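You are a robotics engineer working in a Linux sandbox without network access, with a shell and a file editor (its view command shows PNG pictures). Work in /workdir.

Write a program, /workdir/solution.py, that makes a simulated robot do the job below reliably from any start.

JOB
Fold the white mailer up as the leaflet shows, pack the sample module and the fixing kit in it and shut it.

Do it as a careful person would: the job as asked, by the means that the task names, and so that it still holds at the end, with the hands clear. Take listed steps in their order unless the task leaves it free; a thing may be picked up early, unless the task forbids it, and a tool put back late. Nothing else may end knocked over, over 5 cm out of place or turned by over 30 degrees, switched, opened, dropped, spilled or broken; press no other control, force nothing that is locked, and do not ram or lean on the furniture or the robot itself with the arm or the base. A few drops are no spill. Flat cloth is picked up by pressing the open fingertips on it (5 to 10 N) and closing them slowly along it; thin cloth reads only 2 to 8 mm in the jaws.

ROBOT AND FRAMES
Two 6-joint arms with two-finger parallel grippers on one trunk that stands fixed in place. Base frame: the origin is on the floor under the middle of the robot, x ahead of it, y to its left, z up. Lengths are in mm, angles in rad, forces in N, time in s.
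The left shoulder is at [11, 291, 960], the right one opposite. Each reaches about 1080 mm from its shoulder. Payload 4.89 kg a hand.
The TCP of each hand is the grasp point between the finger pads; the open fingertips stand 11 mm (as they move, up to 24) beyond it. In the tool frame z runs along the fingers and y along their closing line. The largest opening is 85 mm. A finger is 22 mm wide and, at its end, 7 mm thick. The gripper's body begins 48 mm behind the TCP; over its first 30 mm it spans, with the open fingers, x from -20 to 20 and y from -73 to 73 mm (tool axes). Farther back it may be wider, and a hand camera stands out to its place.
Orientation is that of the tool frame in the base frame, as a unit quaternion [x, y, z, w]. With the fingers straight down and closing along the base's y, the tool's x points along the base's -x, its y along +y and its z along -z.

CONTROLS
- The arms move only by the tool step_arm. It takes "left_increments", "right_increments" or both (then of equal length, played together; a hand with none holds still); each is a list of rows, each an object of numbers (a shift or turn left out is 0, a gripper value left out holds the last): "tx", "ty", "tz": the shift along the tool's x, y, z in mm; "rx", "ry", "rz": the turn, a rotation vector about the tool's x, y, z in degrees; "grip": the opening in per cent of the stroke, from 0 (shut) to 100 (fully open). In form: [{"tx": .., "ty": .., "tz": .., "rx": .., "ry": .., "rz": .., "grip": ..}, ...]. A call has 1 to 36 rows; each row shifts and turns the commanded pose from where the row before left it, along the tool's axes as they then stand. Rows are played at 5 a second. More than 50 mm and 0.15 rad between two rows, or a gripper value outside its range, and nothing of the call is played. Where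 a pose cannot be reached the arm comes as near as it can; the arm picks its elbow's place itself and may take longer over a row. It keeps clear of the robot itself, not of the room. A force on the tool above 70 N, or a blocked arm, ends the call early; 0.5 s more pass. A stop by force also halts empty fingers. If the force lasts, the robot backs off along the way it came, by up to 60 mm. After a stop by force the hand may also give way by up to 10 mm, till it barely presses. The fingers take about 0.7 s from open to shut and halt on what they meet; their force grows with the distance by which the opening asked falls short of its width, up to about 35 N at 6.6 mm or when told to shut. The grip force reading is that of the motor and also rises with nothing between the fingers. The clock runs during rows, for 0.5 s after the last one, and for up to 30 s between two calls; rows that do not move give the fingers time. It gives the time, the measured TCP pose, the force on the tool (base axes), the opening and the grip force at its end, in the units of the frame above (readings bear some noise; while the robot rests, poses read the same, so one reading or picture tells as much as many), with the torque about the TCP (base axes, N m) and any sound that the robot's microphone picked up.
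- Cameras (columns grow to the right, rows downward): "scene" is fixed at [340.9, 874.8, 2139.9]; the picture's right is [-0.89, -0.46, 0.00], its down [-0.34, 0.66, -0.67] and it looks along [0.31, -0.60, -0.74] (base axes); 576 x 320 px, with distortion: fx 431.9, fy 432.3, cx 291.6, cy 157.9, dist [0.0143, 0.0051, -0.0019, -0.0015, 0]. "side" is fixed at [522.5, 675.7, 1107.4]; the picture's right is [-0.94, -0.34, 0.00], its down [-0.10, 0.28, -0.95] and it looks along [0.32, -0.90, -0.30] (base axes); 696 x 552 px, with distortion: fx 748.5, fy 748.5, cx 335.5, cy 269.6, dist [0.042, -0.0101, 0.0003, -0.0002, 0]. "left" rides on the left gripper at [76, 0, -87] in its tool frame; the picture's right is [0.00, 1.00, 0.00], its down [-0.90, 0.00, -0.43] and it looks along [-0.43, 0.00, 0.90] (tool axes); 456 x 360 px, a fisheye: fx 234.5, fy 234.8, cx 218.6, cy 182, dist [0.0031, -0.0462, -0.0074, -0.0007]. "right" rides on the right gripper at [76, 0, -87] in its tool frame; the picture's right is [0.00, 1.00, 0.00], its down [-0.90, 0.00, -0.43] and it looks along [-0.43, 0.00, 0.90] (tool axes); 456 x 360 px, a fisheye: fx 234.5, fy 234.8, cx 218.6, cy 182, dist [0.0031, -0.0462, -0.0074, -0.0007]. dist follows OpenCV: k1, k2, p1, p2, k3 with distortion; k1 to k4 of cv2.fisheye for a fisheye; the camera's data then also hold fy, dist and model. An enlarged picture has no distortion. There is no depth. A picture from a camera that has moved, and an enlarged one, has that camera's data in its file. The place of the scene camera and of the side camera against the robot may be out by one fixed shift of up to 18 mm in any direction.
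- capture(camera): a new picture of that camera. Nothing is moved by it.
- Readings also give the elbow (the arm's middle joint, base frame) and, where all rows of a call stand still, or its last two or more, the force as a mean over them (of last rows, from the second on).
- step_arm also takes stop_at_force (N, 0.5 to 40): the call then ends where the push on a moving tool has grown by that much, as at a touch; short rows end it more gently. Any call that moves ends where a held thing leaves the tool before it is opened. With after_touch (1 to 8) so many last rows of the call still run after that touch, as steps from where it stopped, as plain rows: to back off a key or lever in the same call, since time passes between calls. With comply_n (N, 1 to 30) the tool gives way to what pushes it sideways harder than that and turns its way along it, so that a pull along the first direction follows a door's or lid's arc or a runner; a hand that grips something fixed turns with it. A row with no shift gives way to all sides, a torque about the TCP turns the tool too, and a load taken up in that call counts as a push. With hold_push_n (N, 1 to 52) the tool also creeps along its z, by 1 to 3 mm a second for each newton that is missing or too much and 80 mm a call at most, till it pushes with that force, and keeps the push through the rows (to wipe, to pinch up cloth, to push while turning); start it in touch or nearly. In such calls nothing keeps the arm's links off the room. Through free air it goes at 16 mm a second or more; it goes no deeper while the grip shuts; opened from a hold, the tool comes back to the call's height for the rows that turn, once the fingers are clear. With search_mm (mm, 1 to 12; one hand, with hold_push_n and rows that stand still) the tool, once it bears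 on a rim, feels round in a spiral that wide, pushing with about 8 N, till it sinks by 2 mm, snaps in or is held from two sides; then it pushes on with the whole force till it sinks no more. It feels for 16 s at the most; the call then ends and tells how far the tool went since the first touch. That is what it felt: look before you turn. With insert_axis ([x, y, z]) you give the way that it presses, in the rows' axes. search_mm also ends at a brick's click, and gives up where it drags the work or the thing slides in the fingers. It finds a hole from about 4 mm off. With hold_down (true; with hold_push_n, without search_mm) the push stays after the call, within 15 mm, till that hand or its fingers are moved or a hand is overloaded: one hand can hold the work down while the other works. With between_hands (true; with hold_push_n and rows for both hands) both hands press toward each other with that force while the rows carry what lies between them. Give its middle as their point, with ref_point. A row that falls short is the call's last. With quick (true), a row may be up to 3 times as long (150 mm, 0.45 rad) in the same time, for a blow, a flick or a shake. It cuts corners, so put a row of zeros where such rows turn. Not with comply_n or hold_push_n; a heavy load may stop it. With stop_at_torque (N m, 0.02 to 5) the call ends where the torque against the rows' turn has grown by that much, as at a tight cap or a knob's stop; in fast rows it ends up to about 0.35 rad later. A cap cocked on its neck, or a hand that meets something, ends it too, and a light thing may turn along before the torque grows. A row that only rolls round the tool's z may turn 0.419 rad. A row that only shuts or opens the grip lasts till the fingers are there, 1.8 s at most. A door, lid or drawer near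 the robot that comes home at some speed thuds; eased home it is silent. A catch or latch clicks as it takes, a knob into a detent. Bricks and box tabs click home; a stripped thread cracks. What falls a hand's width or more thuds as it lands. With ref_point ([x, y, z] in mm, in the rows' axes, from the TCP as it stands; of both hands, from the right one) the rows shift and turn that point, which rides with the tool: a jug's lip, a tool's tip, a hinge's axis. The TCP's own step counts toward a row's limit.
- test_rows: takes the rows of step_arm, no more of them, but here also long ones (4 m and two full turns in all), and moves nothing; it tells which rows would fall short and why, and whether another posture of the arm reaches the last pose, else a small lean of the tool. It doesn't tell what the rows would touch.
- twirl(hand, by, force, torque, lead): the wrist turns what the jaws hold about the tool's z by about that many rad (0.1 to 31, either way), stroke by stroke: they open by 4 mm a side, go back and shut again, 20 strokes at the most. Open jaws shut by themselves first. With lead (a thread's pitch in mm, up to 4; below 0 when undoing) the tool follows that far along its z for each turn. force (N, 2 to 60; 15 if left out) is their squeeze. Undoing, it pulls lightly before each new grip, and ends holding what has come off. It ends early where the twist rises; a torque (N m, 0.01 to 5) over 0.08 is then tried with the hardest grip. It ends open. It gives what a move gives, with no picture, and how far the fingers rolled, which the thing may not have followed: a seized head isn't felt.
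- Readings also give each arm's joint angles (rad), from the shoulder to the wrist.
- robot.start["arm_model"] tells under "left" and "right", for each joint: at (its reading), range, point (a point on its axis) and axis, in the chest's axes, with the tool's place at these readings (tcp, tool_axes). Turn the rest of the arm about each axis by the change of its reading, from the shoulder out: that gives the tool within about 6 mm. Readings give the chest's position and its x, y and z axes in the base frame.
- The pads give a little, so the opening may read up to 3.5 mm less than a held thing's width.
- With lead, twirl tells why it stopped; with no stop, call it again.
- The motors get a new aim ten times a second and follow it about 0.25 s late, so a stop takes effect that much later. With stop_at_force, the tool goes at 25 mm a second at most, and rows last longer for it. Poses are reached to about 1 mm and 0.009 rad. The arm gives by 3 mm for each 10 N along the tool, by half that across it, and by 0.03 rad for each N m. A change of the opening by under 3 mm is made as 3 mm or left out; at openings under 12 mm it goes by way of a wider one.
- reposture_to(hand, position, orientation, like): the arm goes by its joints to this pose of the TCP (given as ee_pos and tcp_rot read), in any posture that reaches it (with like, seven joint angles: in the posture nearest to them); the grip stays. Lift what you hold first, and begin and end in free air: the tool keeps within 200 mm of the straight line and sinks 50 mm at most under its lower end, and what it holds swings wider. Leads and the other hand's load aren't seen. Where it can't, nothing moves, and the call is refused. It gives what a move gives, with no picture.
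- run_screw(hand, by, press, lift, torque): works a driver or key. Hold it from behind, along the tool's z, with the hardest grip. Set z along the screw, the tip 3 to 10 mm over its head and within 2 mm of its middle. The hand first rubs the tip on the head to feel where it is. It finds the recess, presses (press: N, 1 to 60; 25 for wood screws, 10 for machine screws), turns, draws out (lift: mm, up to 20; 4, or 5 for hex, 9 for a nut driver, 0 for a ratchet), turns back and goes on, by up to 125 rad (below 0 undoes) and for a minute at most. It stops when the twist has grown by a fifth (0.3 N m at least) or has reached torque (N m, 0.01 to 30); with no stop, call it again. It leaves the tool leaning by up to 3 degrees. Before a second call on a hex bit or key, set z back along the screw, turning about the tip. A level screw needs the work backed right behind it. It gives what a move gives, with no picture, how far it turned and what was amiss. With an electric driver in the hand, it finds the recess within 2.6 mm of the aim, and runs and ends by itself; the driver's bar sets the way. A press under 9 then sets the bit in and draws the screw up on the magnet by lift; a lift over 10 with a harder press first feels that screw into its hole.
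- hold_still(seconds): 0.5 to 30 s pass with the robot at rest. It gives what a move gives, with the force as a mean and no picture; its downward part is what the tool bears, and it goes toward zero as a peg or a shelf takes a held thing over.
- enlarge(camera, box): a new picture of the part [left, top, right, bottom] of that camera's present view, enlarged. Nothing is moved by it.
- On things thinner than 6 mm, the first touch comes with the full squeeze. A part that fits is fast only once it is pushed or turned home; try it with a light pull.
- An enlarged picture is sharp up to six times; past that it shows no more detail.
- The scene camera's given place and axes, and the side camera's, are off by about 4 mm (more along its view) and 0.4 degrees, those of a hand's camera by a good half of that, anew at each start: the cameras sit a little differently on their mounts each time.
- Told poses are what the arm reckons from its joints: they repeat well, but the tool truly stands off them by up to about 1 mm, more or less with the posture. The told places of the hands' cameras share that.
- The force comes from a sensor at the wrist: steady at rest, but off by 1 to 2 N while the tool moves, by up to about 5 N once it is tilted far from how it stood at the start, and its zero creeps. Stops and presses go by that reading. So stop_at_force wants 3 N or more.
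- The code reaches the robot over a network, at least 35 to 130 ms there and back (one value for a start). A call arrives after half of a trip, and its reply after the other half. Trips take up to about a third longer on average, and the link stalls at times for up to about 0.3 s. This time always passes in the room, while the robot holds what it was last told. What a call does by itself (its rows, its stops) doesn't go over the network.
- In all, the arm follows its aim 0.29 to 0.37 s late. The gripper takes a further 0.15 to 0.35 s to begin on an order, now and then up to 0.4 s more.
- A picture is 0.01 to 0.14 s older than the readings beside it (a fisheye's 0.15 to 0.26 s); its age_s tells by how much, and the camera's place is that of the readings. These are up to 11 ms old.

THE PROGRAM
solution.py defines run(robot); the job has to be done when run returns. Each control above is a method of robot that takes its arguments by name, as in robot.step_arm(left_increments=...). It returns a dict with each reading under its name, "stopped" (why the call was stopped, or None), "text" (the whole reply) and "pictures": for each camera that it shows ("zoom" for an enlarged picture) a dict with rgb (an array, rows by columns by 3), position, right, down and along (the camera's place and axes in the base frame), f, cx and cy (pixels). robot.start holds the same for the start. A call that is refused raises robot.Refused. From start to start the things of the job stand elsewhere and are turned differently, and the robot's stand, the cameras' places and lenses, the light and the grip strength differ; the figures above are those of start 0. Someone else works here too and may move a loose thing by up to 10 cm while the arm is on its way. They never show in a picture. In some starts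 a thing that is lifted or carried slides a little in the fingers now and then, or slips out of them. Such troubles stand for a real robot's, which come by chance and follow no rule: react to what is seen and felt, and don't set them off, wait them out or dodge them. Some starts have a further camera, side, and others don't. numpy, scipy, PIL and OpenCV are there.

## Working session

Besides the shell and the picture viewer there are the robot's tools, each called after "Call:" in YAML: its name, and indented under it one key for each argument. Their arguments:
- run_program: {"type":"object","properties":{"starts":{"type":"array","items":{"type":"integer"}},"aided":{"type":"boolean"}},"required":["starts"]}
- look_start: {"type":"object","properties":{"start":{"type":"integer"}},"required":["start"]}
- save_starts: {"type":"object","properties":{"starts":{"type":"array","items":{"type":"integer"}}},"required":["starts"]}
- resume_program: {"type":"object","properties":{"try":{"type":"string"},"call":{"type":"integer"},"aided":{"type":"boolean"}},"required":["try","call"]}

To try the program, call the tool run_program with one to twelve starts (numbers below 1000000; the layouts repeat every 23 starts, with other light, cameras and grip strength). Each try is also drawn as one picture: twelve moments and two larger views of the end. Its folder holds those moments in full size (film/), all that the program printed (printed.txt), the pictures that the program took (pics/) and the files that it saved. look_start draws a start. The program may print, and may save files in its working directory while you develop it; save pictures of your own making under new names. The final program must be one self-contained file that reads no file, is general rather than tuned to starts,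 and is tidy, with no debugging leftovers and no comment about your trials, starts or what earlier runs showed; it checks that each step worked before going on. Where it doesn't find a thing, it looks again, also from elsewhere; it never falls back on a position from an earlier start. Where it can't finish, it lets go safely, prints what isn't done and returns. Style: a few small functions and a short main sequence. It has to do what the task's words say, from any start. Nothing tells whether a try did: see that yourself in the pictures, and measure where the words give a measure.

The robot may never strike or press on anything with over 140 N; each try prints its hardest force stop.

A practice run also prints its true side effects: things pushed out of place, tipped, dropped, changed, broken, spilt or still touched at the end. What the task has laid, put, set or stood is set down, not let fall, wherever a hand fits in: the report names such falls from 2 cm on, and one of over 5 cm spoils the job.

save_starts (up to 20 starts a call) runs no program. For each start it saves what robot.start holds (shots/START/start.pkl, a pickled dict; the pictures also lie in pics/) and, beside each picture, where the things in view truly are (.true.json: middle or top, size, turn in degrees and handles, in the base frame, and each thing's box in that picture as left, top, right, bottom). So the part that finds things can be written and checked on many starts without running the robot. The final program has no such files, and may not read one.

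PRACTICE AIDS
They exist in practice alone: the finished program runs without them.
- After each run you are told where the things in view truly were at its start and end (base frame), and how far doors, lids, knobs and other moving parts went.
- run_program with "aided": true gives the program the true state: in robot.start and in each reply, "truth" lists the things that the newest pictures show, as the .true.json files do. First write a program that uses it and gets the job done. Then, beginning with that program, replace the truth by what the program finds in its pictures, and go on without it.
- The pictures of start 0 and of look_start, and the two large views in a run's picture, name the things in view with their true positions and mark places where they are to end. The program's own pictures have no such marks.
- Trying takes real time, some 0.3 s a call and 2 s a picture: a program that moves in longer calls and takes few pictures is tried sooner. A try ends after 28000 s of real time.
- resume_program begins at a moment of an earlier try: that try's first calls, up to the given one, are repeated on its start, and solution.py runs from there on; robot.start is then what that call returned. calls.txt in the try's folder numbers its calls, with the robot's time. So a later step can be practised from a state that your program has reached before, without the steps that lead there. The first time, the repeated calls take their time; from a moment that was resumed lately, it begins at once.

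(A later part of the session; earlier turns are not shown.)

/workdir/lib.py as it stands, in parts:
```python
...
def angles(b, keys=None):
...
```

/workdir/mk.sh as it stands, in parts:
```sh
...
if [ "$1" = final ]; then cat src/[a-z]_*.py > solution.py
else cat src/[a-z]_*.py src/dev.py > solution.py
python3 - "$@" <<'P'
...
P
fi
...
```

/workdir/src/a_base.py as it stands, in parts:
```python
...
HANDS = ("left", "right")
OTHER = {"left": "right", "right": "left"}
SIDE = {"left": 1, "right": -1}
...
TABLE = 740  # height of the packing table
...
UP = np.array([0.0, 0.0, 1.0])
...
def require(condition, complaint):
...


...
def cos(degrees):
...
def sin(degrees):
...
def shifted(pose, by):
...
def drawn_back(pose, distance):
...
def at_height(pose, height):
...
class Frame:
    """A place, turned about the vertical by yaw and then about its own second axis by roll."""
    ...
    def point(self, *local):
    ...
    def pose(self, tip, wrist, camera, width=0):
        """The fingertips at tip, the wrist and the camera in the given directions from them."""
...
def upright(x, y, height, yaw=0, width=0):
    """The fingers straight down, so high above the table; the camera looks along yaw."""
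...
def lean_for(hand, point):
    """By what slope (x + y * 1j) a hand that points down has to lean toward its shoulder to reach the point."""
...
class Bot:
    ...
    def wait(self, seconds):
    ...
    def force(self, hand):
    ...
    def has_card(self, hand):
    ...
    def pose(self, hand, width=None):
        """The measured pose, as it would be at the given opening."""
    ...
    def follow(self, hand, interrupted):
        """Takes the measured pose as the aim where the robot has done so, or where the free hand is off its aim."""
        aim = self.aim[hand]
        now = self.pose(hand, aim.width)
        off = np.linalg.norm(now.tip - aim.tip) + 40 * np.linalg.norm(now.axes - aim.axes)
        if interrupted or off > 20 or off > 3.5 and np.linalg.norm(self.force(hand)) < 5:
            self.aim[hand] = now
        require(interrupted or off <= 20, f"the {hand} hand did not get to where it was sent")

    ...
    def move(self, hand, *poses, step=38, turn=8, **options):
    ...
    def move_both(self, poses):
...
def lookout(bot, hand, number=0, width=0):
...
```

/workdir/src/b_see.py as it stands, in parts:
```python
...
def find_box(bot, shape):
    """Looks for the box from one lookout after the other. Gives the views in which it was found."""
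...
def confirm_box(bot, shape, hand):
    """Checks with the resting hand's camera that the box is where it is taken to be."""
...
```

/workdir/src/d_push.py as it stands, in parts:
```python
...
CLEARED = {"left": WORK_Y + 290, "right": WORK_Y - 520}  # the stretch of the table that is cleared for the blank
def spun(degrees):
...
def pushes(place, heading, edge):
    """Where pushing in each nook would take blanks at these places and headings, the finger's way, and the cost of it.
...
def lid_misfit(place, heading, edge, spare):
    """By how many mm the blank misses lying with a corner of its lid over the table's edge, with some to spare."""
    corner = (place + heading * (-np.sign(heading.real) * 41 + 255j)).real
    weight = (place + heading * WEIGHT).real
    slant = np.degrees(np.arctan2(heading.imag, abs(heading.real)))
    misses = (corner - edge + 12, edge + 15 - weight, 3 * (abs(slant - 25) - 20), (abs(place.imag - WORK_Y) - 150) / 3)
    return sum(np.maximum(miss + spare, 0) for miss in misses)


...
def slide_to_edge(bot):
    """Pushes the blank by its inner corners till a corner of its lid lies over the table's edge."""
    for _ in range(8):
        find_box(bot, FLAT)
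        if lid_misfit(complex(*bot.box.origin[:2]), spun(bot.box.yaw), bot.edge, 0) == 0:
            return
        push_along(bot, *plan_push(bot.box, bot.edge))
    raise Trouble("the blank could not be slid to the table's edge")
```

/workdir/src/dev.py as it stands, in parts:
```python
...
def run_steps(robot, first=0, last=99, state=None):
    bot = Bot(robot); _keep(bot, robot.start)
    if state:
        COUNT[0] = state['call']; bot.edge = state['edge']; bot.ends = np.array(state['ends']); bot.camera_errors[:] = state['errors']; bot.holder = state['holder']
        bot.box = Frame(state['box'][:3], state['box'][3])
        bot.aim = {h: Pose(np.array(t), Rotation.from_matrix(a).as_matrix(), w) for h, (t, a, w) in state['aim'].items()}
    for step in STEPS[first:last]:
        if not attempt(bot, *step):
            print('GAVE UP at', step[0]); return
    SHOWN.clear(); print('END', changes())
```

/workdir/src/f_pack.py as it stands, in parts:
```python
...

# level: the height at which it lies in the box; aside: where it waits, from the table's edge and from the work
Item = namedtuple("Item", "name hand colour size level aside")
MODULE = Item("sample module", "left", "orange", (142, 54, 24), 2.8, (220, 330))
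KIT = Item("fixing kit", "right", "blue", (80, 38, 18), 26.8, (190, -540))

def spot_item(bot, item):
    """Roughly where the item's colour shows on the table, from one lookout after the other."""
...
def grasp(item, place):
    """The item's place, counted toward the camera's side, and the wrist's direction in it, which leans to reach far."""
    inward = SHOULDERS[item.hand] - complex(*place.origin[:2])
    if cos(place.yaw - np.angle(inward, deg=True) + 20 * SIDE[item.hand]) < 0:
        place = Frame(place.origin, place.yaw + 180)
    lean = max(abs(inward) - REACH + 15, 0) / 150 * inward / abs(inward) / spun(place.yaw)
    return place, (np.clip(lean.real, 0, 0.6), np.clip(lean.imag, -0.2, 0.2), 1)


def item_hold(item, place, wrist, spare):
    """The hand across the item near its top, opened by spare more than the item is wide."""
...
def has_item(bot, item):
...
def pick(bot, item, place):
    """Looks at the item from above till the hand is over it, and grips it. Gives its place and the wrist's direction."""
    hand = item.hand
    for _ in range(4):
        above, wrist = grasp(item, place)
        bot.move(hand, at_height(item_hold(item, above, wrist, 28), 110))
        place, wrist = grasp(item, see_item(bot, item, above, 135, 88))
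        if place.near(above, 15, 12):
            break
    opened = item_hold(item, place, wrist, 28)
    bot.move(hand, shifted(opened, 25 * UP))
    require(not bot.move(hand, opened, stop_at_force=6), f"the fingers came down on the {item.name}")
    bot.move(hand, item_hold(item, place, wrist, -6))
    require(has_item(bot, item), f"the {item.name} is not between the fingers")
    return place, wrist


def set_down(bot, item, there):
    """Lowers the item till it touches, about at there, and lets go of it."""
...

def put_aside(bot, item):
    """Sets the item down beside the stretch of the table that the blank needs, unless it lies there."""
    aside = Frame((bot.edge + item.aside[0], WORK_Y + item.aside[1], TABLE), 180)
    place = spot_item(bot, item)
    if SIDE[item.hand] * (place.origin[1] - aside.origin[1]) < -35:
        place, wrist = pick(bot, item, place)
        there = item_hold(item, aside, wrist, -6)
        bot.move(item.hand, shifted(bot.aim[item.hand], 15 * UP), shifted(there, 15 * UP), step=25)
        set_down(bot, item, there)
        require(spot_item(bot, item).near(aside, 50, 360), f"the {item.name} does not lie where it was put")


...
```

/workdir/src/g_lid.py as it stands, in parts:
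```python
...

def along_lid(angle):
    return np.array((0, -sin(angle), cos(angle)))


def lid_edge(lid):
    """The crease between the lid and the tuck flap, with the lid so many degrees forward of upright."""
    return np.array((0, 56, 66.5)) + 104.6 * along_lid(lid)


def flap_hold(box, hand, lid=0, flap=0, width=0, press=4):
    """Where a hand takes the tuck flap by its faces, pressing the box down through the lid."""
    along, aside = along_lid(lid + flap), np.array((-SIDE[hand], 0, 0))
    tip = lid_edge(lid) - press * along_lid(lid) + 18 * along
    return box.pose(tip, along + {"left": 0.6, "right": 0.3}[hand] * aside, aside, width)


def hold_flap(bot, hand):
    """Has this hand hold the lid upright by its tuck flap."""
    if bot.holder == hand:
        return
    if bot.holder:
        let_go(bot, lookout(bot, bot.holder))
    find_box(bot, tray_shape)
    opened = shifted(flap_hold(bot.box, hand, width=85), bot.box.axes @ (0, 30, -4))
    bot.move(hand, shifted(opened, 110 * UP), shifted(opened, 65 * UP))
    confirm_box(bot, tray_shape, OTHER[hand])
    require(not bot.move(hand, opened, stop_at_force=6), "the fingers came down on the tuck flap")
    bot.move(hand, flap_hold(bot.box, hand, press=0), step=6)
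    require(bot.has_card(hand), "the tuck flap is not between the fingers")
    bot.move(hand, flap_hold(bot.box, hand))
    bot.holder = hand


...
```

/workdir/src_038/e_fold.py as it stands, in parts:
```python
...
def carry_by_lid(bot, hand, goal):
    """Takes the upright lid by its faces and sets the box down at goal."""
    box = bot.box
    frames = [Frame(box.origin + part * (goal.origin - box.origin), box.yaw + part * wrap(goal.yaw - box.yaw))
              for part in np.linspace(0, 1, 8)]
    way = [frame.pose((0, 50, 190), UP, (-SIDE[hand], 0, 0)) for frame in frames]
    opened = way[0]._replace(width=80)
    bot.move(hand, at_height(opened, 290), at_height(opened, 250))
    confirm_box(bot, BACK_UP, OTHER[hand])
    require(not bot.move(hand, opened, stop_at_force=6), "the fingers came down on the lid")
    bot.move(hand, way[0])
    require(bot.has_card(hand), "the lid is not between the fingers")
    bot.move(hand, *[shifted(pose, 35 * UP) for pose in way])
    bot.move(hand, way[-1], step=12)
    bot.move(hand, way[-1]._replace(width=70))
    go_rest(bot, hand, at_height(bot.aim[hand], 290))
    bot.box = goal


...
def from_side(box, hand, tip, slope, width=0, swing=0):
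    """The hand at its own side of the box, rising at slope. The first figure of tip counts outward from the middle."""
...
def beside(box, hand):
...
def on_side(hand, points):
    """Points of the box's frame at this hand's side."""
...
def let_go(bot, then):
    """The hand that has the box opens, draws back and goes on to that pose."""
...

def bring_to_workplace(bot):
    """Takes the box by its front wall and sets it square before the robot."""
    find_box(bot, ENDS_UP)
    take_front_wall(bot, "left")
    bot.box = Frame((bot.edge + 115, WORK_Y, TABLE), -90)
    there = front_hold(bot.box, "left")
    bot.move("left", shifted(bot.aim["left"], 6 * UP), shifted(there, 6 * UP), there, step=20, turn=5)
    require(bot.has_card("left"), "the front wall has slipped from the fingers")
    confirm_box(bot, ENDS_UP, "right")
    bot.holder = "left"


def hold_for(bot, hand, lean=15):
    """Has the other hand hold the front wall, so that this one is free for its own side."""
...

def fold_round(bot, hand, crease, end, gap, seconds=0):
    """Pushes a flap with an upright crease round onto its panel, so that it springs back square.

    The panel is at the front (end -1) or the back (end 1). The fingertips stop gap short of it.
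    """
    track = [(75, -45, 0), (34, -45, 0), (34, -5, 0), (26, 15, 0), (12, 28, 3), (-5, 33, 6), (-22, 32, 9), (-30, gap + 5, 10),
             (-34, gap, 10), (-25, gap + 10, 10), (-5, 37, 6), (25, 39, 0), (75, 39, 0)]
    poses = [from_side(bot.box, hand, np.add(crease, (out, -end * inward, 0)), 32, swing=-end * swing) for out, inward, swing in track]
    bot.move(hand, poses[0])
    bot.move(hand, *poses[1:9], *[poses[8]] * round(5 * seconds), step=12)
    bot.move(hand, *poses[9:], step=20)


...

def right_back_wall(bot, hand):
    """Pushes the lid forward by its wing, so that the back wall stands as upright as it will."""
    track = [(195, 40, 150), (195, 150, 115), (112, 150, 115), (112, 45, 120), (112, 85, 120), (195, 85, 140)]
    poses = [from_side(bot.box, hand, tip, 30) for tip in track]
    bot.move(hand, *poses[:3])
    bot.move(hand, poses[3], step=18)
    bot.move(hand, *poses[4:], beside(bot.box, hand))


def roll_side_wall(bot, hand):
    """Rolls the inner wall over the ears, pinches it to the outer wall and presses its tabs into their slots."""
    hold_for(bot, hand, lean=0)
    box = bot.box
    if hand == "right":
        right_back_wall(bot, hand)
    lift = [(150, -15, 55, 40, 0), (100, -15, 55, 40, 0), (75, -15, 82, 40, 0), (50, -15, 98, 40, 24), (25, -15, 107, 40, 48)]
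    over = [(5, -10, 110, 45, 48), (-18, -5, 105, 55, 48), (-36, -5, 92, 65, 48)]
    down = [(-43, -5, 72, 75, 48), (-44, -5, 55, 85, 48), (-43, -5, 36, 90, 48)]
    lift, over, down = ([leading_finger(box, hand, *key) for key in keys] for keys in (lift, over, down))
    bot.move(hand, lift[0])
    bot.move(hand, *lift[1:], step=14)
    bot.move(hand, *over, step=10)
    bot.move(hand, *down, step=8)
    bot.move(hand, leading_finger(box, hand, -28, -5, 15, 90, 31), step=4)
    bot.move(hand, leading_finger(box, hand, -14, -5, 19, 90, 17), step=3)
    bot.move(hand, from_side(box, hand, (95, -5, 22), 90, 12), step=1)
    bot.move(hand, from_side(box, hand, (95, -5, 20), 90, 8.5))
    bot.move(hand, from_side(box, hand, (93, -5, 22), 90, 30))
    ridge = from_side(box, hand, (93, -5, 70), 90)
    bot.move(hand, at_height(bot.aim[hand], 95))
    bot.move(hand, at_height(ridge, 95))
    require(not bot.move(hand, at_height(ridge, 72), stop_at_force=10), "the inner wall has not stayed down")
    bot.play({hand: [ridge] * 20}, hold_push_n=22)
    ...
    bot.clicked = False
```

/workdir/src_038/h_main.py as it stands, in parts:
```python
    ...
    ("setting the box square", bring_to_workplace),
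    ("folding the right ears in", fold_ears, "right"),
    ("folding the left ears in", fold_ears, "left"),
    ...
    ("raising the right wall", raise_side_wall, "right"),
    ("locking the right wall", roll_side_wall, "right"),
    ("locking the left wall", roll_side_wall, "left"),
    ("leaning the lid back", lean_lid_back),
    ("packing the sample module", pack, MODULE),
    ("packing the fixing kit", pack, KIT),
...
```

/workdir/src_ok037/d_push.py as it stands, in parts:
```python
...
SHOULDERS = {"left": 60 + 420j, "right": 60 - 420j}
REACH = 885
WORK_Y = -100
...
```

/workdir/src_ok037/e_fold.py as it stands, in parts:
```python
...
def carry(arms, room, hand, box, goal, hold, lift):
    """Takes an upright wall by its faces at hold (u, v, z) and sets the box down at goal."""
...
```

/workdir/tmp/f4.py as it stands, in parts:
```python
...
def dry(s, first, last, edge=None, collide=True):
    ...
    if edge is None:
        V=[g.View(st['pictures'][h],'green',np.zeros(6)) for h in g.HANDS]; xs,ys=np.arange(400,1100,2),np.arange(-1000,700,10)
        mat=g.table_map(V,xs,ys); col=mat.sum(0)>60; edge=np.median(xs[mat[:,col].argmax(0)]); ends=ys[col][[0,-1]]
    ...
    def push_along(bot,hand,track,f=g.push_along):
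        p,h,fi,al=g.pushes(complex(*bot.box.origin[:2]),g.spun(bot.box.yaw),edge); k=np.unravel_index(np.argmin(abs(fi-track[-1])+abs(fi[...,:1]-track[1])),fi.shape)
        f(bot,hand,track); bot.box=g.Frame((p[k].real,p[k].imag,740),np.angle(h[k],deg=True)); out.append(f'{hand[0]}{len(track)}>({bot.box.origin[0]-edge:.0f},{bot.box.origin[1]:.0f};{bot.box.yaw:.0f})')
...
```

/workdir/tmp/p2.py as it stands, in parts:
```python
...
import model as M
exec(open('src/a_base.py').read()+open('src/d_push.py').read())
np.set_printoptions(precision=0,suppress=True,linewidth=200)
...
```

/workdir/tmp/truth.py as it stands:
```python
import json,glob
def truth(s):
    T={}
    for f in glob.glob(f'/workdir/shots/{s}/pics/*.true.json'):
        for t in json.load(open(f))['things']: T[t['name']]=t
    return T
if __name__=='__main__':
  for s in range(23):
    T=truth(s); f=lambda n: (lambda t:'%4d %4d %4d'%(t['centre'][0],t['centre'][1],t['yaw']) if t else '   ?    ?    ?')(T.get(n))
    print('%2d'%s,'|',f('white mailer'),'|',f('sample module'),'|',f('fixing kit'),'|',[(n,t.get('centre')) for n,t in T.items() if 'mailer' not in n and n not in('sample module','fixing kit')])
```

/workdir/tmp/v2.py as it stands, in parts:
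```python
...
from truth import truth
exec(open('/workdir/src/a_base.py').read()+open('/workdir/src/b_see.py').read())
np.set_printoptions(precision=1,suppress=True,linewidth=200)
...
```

```bash
cd /workdir && python3 - <<'P'
def sub(p,*pairs):
    s=open(p).read()
    for a,b in pairs:
        assert s.count(a)==1,(p,a,s.count(a)); s=s.replace(a,b)
    open(p,'w').write(s)
sub('src/d_push.py',("(abs(place.imag - WORK_Y) - 150) / 3","(abs(place.imag - WORK_Y) - 185) / 4.5"),("for _ in range(8):","for _ in range(10):"))
s=open('src/e_fold.py').read()
a=s.index('def right_back_wall'); b=s.index('def roll_side_wall')
s=s[:a]+s[b:]
s=s.replace('''    if hand == "right":
        right_back_wall(bot, hand)
''','')
s=s.replace('''def fold_round(''','''def along_lid(angle):
    """The direction so many degrees forward of upright."""
    return np.array((0, -sin(angle), cos(angle)))


def wing_hold(box, wall, lid, width=0):
    """Where the right hand takes the lid's wing by its faces, with the back wall and the lid at these angles."""
    along = along_lid(lid)
    return box.pose((112, 54, 1.5) + 65 * along_lid(wall) + 62 * along, (1, 0, 0) + 0.2 * along, along, width)


def lean_lid_back(bot, lid):
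    """Stands the back wall upright and bends the lid, which now leans by about lid, back out of the way."""
    hold_for(bot, "right")
    opened = wing_hold(bot.box, -8, lid, 85)
    bot.move("right", shifted(drawn_back(opened, 110), 40 * UP), drawn_back(opened, 50))
    require(not bot.move("right", opened, stop_at_force=6), "the fingers ran into the lid's wing")
    bot.move("right", opened._replace(width=0))
    require(bot.has_card("right"), "the lid's wing is not between the fingers")
    bot.move("right", wing_hold(bot.box, 2, -45), step=10, turn=4)
    bot.wait(2)
    bot.move("right", wing_hold(bot.box, 2, -15), step=10, turn=5)
    opened = wing_hold(bot.box, -3, -18, 60)
    bot.move("right", opened, drawn_back(opened, 50), shifted(drawn_back(opened, 110), 40 * UP), beside(bot.box, "right"))


def fold_round(''')
s=s.replace('''    bot.move(hand, from_side(box, hand, (95, -5, 20), 90, 8.5))
''','''    bot.move(hand, from_side(box, hand, (95, -5, 22), 90, 7))
    bot.move(hand, from_side(box, hand, (95, -5, 17), 90, 7), step=1)
''')
s=s.replace("    bot.move(hand, way[-1], step=12)\n    bot.move(hand, way[-1]._replace(width=70))","    bot.move(hand, shifted(way[-1], 3 * UP), step=12)\n    bot.move(hand, bot.aim[hand]._replace(width=70))")
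open('src/e_fold.py','w').write(s)
sub('src/g_lid.py',('''def along_lid(angle):
    return np.array((0, -sin(angle), cos(angle)))


''',''),('''    if bot.holder:
        let_go(bot, lookout(bot, bot.holder))
''','''    free_hands(bot)
'''))
s=open('src/f_pack.py').read()
s=s[:s.index('def put_aside')]+'''def carry(bot, item, there):
    """Carries the item close above the table till it is over there."""
    bot.move(item.hand, shifted(bot.aim[item.hand], 15 * UP), shifted(there, 15 * UP), step=25)
    require(has_item(bot, item), f"the {item.name} has slipped from the fingers")


def put_aside(bot, item):
    """Sets the item down beside the stretch of the table that the blank needs, unless it lies there."""
    side, bound = SIDE[item.hand], CLEARED[item.hand]
    aside = Frame((bot.edge + 200, bound + side * (item.size[1] / 2 + 25), TABLE), 180)
    place = spot_item(bot, item)
    if side * (place.origin[1] - bound) < item.size[0] / 2 + 10:
        there = item_hold(item, aside, pick(bot, item, place), -6)
        carry(bot, item, there)
        set_down(bot, item, there)
        require(spot_item(bot, item).near(aside, 50, 360), f"the {item.name} does not lie where it was put")


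def is_packed(bot, item):
    u, v, _ = (spot_item(bot, item).origin - bot.box.origin) @ bot.box.axes
    return abs(u) < 95 and abs(v) < 60


def pack(bot, item):
    """Brings the item to the box's side, lifts it over the wall and sets it down inside."""
    hand = item.hand
    free_hands(bot)
    find_box(bot, tray_shape)
    wrist = pick(bot, item, spot_item(bot, item))
    near, inside = (item_hold(item, Frame(bot.box.point(*on_side(hand, place)), bot.box.yaw + 90 + 90 * SIDE[hand]), wrist, -6)
                    for place in ((220, 0, 0), (0, 0, item.level)))
    carry(bot, item, near)
    try:
        confirm_box(bot, tray_shape, OTHER[hand])
        bot.move(hand, at_height(near, 105), at_height(inside, 105), at_height(inside, 90))
        set_down(bot, item, inside)
    except Trouble:
        if has_item(bot, item):
            bot.move(hand, at_height(near, bot.aim[hand].tip[2] - TABLE))
            set_down(bot, item, near)
        raise
    require(is_packed(bot, item), f"the {item.name} is not in the box")
'''
open('src/f_pack.py','w').write(s)
sub('src/f_pack.py',('''# level: the height at which it lies in the box; aside: where it waits, from the table's edge and from the work
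Item = namedtuple("Item", "name hand colour size level aside")''','''Item = namedtuple("Item", "name hand colour size level")  # level: the height at which it lies in the box'''),
 (", 2.8, (220, 330))",", 2.8)"),(", 26.8, (190, -540))",", 26.8)"),
 ('''    inward = SHOULDERS[item.hand] - complex(*place.origin[:2])
    if cos(place.yaw - np.angle(inward, deg=True) + 20 * SIDE[item.hand]) < 0:
        place = Frame(place.origin, place.yaw + 180)
    lean = max(abs(inward) - REACH + 15, 0) / 150 * inward / abs(inward) / spun(place.yaw)
''','''    middle = complex(*place.origin[:2])
    if cos(place.yaw - np.angle(SHOULDERS[item.hand] - middle, deg=True) + 20 * SIDE[item.hand]) < 0:
        place = Frame(place.origin, place.yaw + 180)
    lean = 1.4 * lean_for(item.hand, middle) / spun(place.yaw)
'''),("Gives its place and the wrist's direction.","Gives the wrist's direction."),("    return place, wrist\n\n\ndef set_down","    return wrist\n\n\ndef set_down"),
 ('''            bot.move(hand, at_height(near, bot.aim[hand].tip[2] - TABLE))
''','''            height = bot.aim[hand].tip[2] - TABLE + 15
            bot.move(hand, at_height(bot.aim[hand], height), at_height(near, height))
'''))
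sub('src/e_fold.py',('''def bring_to_workplace(bot):''','''def free_hands(bot):
    """Brings both hands to rest."""
    if bot.holder:
        let_go(bot, lookout(bot, bot.holder))
    bot.move_both([lookout(bot, hand) for hand in HANDS])


def bring_to_workplace(bot):'''))
sub('src/h_main.py',('''    ("folding the right ears in"''','''    ("leaning the lid back", lean_lid_back, -3),
    ("folding the right ears in"'''),('''    ("locking the right wall"''','''    ("standing the back wall upright", lean_lid_back, -28),
    ("locking the right wall"'''),('''    ("leaning the lid back", lean_lid_back),
''',''))
sub('src/dev.py',("bot.camera_errors[:] = state['errors']","bot.camera_errors[:] = [(e + [0.8])[:7] for e in state['errors']]"))
P
grep -n "lift, over, down" -A22 src/e_fold.py | tail -22; ./seg.sh 038_start3 "zz" "zz" 5; grep -n "PRINT" runs/038_start*/log.txt | cut -c1-170
```

```text
262:    lift, over, down = ([leading_finger(box, hand, *key) for key in keys] for keys in (lift, over, down))
263-    bot.move(hand, lift[0])
264-    bot.move(hand, *lift[1:], step=14)
265-    bot.move(hand, *over, step=10)
266-    bot.move(hand, *down, step=8)
267-    bot.move(hand, leading_finger(box, hand, -28, -5, 15, 90, 31), step=4)
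268-    bot.move(hand, leading_finger(box, hand, -14, -5, 19, 90, 17), step=3)
269-    bot.move(hand, from_side(box, hand, (95, -5, 22), 90, 12), step=1)
270-    bot.move(hand, from_side(box, hand, (95, -5, 22), 90, 7))
271-    bot.move(hand, from_side(box, hand, (95, -5, 17), 90, 7), step=1)
272-    bot.move(hand, from_side(box, hand, (93, -5, 22), 90, 30))
273-    ridge = from_side(box, hand, (93, -5, 70), 90)
274-    bot.move(hand, at_height(bot.aim[hand], 95))
275-    bot.move(hand, at_height(ridge, 95))
276-    require(not bot.move(hand, at_height(ridge, 72), stop_at_force=10), "the inner wall has not stayed down")
277-    bot.play({hand: [ridge] * 20}, hold_push_n=22)
278-    bot.move(hand, at_height(ridge, 150))
279-    require(bot.clicked, "the side wall's tabs did not click home")
280-    bot.clicked = False
runs/038_start0/log.txt:164:PRINT Trouble with raising the back wall: the blank could not be slid to the table's edge
runs/038_start0/log.txt:321:PRINT Trouble with locking the right wall: the side wall's tabs did not click home
runs/038_start0/log.txt:345:PRINT Trouble with locking the right wall: the side wall's tabs did not click home
runs/038_start0/log.txt:369:PRINT Trouble with locking the right wall: the side wall's tabs did not click home
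runs/038_start0/log.txt:373:PRINT GAVE UP at locking the right wall
runs/038_start13/log.txt:133:PRINT Trouble with setting the box square: the box has moved
runs/038_start13/log.txt:147:PRINT Trouble with setting the box square: the box has moved
runs/038_start13/log.txt:161:PRINT Trouble with setting the box square: the box has moved
runs/038_start13/log.txt:166:PRINT GAVE UP at setting the box square
runs/038_start15/log.txt:242:PRINT Trouble with locking the right wall: the side wall's tabs did not click home
runs/038_start15/log.txt:311:PRINT Trouble with packing the sample module: the box has moved
runs/038_start15/log.txt:329:PRINT Trouble with packing the sample module: the box was not found
runs/038_start15/log.txt:345:PRINT Trouble with packing the sample module: the box was not found
runs/038_start15/log.txt:348:PRINT GAVE UP at packing the sample module
runs/038_start22/log.txt:100:PRINT Trouble with raising the back wall: stopped in row 4 (right hand): the force on the tool passed its limit at 70 N (the readings are fro
runs/038_start22/log.txt:210:PRINT Trouble with setting the box square: the box has moved
runs/038_start22/log.txt:322:PRINT Trouble with locking the left wall: the inner wall has not stayed down
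runs/038_start22/log.txt:340:PRINT Trouble with locking the left wall: the inner wall has not stayed down
runs/038_start22/log.txt:358:PRINT Trouble with locking the left wall: the inner wall has not stayed down
runs/038_start22/log.txt:362:PRINT GAVE UP at locking the left wall
runs/038_start3/log.txt:261:PRINT Trouble with locking the left wall: the side wall's tabs did not click home
runs/038_start3/log.txt:272:PRINT Trouble with locking the left wall: the left hand did not get to where it was sent
runs/038_start3/log.txt:275:PRINT Drawing the left hand back: the left hand did not get to where it was sent
runs/038_start3/log.txt:283:PRINT Trouble with locking the left wall: the left hand did not get to where it was sent
runs/038_start3/log.txt:286:PRINT Drawing the left hand back: the left hand did not get to where it was sent
runs/038_start3/log.txt:287:PRINT GAVE UP at locking the left wall
runs/038_start4/log.txt:284:PRINT Trouble with packing the sample module: the box has moved
runs/038_start4/log.txt:302:PRINT Trouble with packing the sample module: the box was not found
runs/038_start4/log.txt:318:PRINT Trouble with packing the sample module: the box was not found
runs/038_start4/log.txt:321:PRINT GAVE UP at packing the sample module
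```

```bash
cd /workdir && sed -n 236,287p runs/038_start3/log.txt | cut -c1-210; sed -n 218,244p runs/038_start15/log.txt | cut -c1-200
```

```text
#228 406s roll_side_wall:748 r F=0,0,1 w=0.0 z=71   
#229 411s roll_side_wall:749 r F=-6,2,21 w=0.0 z=67 rt=94 ri=86  heard: click, click
#230 412s roll_side_wall:750 r F=1,1,0 w=0.0 z=140 B=88  
STEP locking the left wall {"call": 230, "edge": 642.0, "ends": [-830.0, 370.0], "errors": [[-0.65, -0.56, -0.08, -0.06, -0.44, 0.25], [-0.66, 1.04, 0.17, 0.01, -0.02, -0.35]], "holder": "left", "box": [757.0, 
#231 416s take_front_wall:634 r F=1,1,1 w=60.1 z=76   
#232 419s take_front_wall:635 r F=0,2,1 w=60.1 z=22   
#233 421s take_front_wall:636 r F=-1,1,1 w=3.1 z=15   
#234 422s let_go:643 l F=-1,0,-1 w=44.1 z=18   
#235 426s let_go:644 l F=-2,-3,-4 w=0.0 z=209   
#236 427s hold_for:669 l F=-1,-3,-4 w=0.0 z=170   
#237 429s roll_side_wall:736 l F=-1,-4,-5 w=0.0 z=54   
#238 432s roll_side_wall:737 l F=-2,3,-3 w=50.8 z=90 lo=65 lt=5 li=6 lfe=88 lw=24 box(759,-63,742;-91,1)  
#239 434s roll_side_wall:738 l F=-4,2,2 w=51.2 z=85 lo=84 lt=24 li=13 lbe=89 lw=139  
#240 437s roll_side_wall:739 l F=-3,7,19 w=50.8 z=47 lo=90 lt=89 li=11 lfe=90 lw=137 box(759,-61,742;-91,0)  
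#241 439s roll_side_wall:740 l F=0,0,25 w=44.7 z=30 lt=99 li=62  
#242 440s roll_side_wall:741 l F=2,-13,16 w=44.7 z=30 li=64 lw=136 box(759,-59,742;-91,0)  
#243 442s roll_side_wall:742 l F=0,-14,8 w=44.7 z=30 box(758,-57,742;-90,0)  
#244 442s roll_side_wall:743 l F=-2,-13,12 w=44.7 z=30   
#245 444s roll_side_wall:744 l F=0,-10,10 w=44.7 z=30   
#246 445s roll_side_wall:746 l F=0,1,0 w=30.9 z=95 lo=69 lt=66 li=38 lfe=88 lbe=87 lw=98 box(758,-58,745;-90,2) STOP stopped in row 2 (left hand): the held thing left the tool;  stopped in row 2 (left hand): th
#247 446s roll_side_wall:746 l F=0,0,0 w=30.9 z=95   
#248 448s roll_side_wall:747 l F=0,0,0 w=0.0 z=95 lo=66 lw=85  
#249 449s roll_side_wall:748 l F=-1,1,2 w=0.0 z=72 lo=64 lt=72 li=41 lw=82  
#250 454s roll_side_wall:749 l F=-6,4,23 w=0.0 z=66 lt=70 li=44 lfe=91 lbe=93 lw=84 box(758,-59,742;-90,0)  
#251 456s roll_side_wall:750 l F=0,1,0 w=0.0 z=139 L=-2 li=40 lfe=87 lw=78 box(758,-58,746;-90,2)  
PRINT Trouble with locking the left wall: the side wall's tabs did not click home
#252 456s withdraw:222 l F=0,1,0 w=0.0 z=144   
#253 458s withdraw:223 l F=-1,1,0 w=0.0 z=270   
#254 460s withdraw:224 l F=0,1,0 w=0.0 z=290 lbe=86  
#255 461s hold_for:663 r F=0,2,0 w=2.7 z=16   
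#256 463s hold_for:669 l F=-2,-2,-5 w=0.0 z=170   
#257 465s roll_side_wall:736 l F=-2,-3,-5 w=0.0 z=55 lo=60  
#258 468s roll_side_wall:737 l F=-2,-3,-5 w=47.7 z=89 rt=93  
#259 470s roll_side_wall:738 l F=-2,1,1 w=48.1 z=83 lo=69 lt=74 li=38 lw=98 box(758,-59,743;-90,1)  
#260 472s roll_side_wall:739 l F=-10,12,29 w=54.0 z=52 lo=91 lt=59 li=59 lfe=114 lbe=116 lw=117  
#261 476s roll_side_wall:740 l F=-5,0,39 w=35.3 z=38 F=88 lo=89 lt=92 li=55 lfe=89 lbe=89  
PRINT Trouble with locking the left wall: the left hand did not get to where it was sent
#262 477s withdraw:222 l F=-6,-2,36 w=60.1 z=43 lt=88 li=44 lw=119  
#263 479s withdraw:223 l F=0,0,0 w=56.1 z=247 L=-1 lfe=87 lw=84  
PRINT Drawing the left hand back: the left hand did not get to where it was sent
#264 480s hold_for:663 r F=0,1,0 w=2.7 z=16   
#265 482s hold_for:669 l F=-1,-3,-5 w=0.0 z=171 li=41 lbe=86  
#266 484s roll_side_wall:736 l F=-2,-3,-5 w=0.0 z=56 lt=66  
#267 487s roll_side_wall:737 l F=-2,-3,-5 w=48.1 z=90 lo=64 lw=81  
#268 489s roll_side_wall:738 l F=-2,0,-2 w=48.1 z=83 lw=88  
#269 492s roll_side_wall:739 l F=-8,2,25 w=52.1 z=52 lo=68 li=46 lbe=112 lw=94  
#270 494s roll_side_wall:740 l F=-12,-8,49 w=35.9 z=44 lo=59 lt=55 li=61 lbe=91  
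PRINT Trouble with locking the left wall: the left hand did not get to where it was sent
#271 495s withdraw:222 l F=-12,-6,42 w=60.5 z=46 lo=54 lt=58 li=58 lbe=83 box(759,-58,744;-91,3)  
#272 498s withdraw:223 l F=0,0,0 w=56.5 z=242 L=1 lw=84 box(758,-58,743;-90,1)  
PRINT Drawing the left hand back: the left hand did not get to where it was sent
PRINT GAVE UP at locking the left wall
#211 365s raise_side_wall:712 r F=0,-1,1 w=0.0 z=109 ro=91 rfe=91 rbe=91  
#212 368s raise_side_wall:713 r F=0,1,1 w=0.0 z=170 rt=1 ri=1 rfe=88  
#214 369s raise_side_wall:714 pic right   
   CLEAR [62.3 58.2 57.8]
STEP locking the right wall {"call": 214, "edge": 594.0, "ends": [-790.0, 430.0], "errors": [[-0.11, -0.5, -0.55, -0.08, -0.35, 0.21], [0.17, 1.0, -0.42, -0.86, 0.17, 0.33]], "holder": "left", "box": 
#215 371s hold_for:663 l F=-1,0,1 w=2.9 z=16 F=90  
#216 372s hold_for:669 r F=0,1,1 w=0.0 z=171   
#217 374s right_back_wall:721 r F=0,1,1 w=0.0 z=115 rbe=84  
#218 376s right_back_wall:722 r F=2,0,3 w=0.0 z=121 F=92 B=93 ro=41 lfe=88 lbe=88 rbe=88 rw=10 box(709,-61,743;-90,2)  
#219 379s right_back_wall:723 r F=0,0,0 w=0.0 z=170 F=90 B=87 lfe=86 lbe=84 rbe=84 box(710,-61,742;-90,0)  
#220 381s roll_side_wall:736 r F=0,1,1 w=0.0 z=55   
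#221 384s roll_side_wall:737 r F=0,0,1 w=48.2 z=89 ro=79 rt=3 ri=3 rbe=88 rw=1  
#222 386s roll_side_wall:738 r F=0,-2,2 w=48.2 z=83 ro=90 rt=46 ri=12 rfe=90 rbe=90  
#223 388s roll_side_wall:739 r F=0,0,3 w=48.2 z=37 rt=99 ri=27  
#224 390s roll_side_wall:740 r F=0,-3,4 w=31.7 z=17 ri=56  
#225 392s roll_side_wall:741 r F=0,-2,0 w=21.2 z=20 rt=84 ri=82  
#226 394s roll_side_wall:742 r F=0,-3,-2 w=14.0 z=22 rt=71 ri=104  
#227 396s roll_side_wall:743 r F=1,-5,-1 w=10.4 z=21 rt=69 ri=110 box(710,-59,742;-89,0)  
#228 397s roll_side_wall:744 r F=0,0,0 w=29.5 z=23 box(710,-61,742;-90,0)  
#229 398s roll_side_wall:746 r F=0,0,0 w=29.5 z=96   
#230 400s roll_side_wall:747 r F=0,0,0 w=0.0 z=96   
#231 401s roll_side_wall:748 r F=0,0,0 w=0.0 z=73   
#232 406s roll_side_wall:749 r F=-5,1,22 w=0.0 z=68   
#233 407s roll_side_wall:750 r F=0,0,0 w=0.0 z=139   
PRINT Trouble with locking the right wall: the side wall's tabs did not click home
#234 408s withdraw:222 r F=0,0,0 w=0.0 z=145   
#235 410s withdraw:223 r F=0,0,0 w=0.0 z=270   
```

```bash
cd /workdir && python3 - <<'P'
def sub(p,*pairs):
    s=open(p).read()
    for a,b in pairs:
        assert s.count(a)==1,(p,a,s.count(a)); s=s.replace(a,b)
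    open(p,'w').write(s)
sub('src/a_base.py',("if interrupted or off > 20 or off > 3.5 and np.linalg.norm(self.force(hand)) < 5:","if interrupted or off > 3.5 and np.linalg.norm(self.force(hand)) < (5 if off < 10 else 9):"))
sub('tmp/f4.py',("np.zeros(6))","np.zeros(7),600)"),("p,h,fi,al=g.pushes(complex(*bot.box.origin[:2]),g.spun(bot.box.yaw),edge);","p,h,fi,al=g.pushes(complex(*bot.box.origin[:2]),g.spun(bot.box.yaw),edge); fi=fi[...,1:];"))
P
time python3 tmp/f4.py 0 20 0 3 6 10 13 17 19 22 2>&1 | tail -60
```

```text
== 0 edge 594 ends [-780  420]
175s row637   leaning the lid back joint(16, 'wrist', 'r')
280s row1005   standing the back wall upright joint(18, 'wrist', 'r')
   r16>(152,-3;-145) r21>(66,25;165) 463s
== 3 edge 642 ends [-830  370]
174s row641   leaning the lid back joint(16, 'wrist', 'r')
279s row1009   standing the back wall upright joint(18, 'wrist', 'r')
   r17>(123,-217;-2) r12>(81,-132;20) 462s
== 6 edge 642 ends [-830  380]
141s row526   leaning the lid back joint(16, 'wrist', 'r')
245s row894   standing the back wall upright joint(18, 'wrist', 'r')
   r16>(72,-148;157) 429s
== 10 edge 594 ends [-780  410]
170s row622   leaning the lid back joint(16, 'wrist', 'r')
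275s row991   standing the back wall upright joint(18, 'wrist', 'r')
   r10>(117,-202;-170) r13>(72,-173;161) 458s
== 13 edge 594 ends [-780  450]
91s row330   raising the back wall joint(13, 'j3', 'l')
157s row575   leaning the lid back joint(16, 'wrist', 'r')
262s row944   standing the back wall upright joint(18, 'wrist', 'r')
   r22>(90,-147;35) 445s
== 17 edge 594 ends [-780  420]
154s row562   leaning the lid back joint(16, 'wrist', 'r')
259s row931   standing the back wall upright joint(18, 'wrist', 'r')
   r20>(64,-53;166) 442s
== 19 edge 642 ends [-830  390]
164s row606   leaning the lid back joint(16, 'wrist', 'r')
269s row975   standing the back wall upright joint(18, 'wrist', 'r')
   r18>(130,24;-150) r19>(74,23;163) 452s
== 22 edge 592 ends [-840  380]
170s row618   leaning the lid back joint(16, 'wrist', 'r')
275s row987   standing the back wall upright joint(18, 'wrist', 'r')
   r15>(215,-256;5) r15>(72,-151;17) 458s
real	0m11.808s
user	0m11.437s
sys	0m0.427s
```

```bash
cd /workdir && ./mk.sh 0 99
```

```text
(no output)
```

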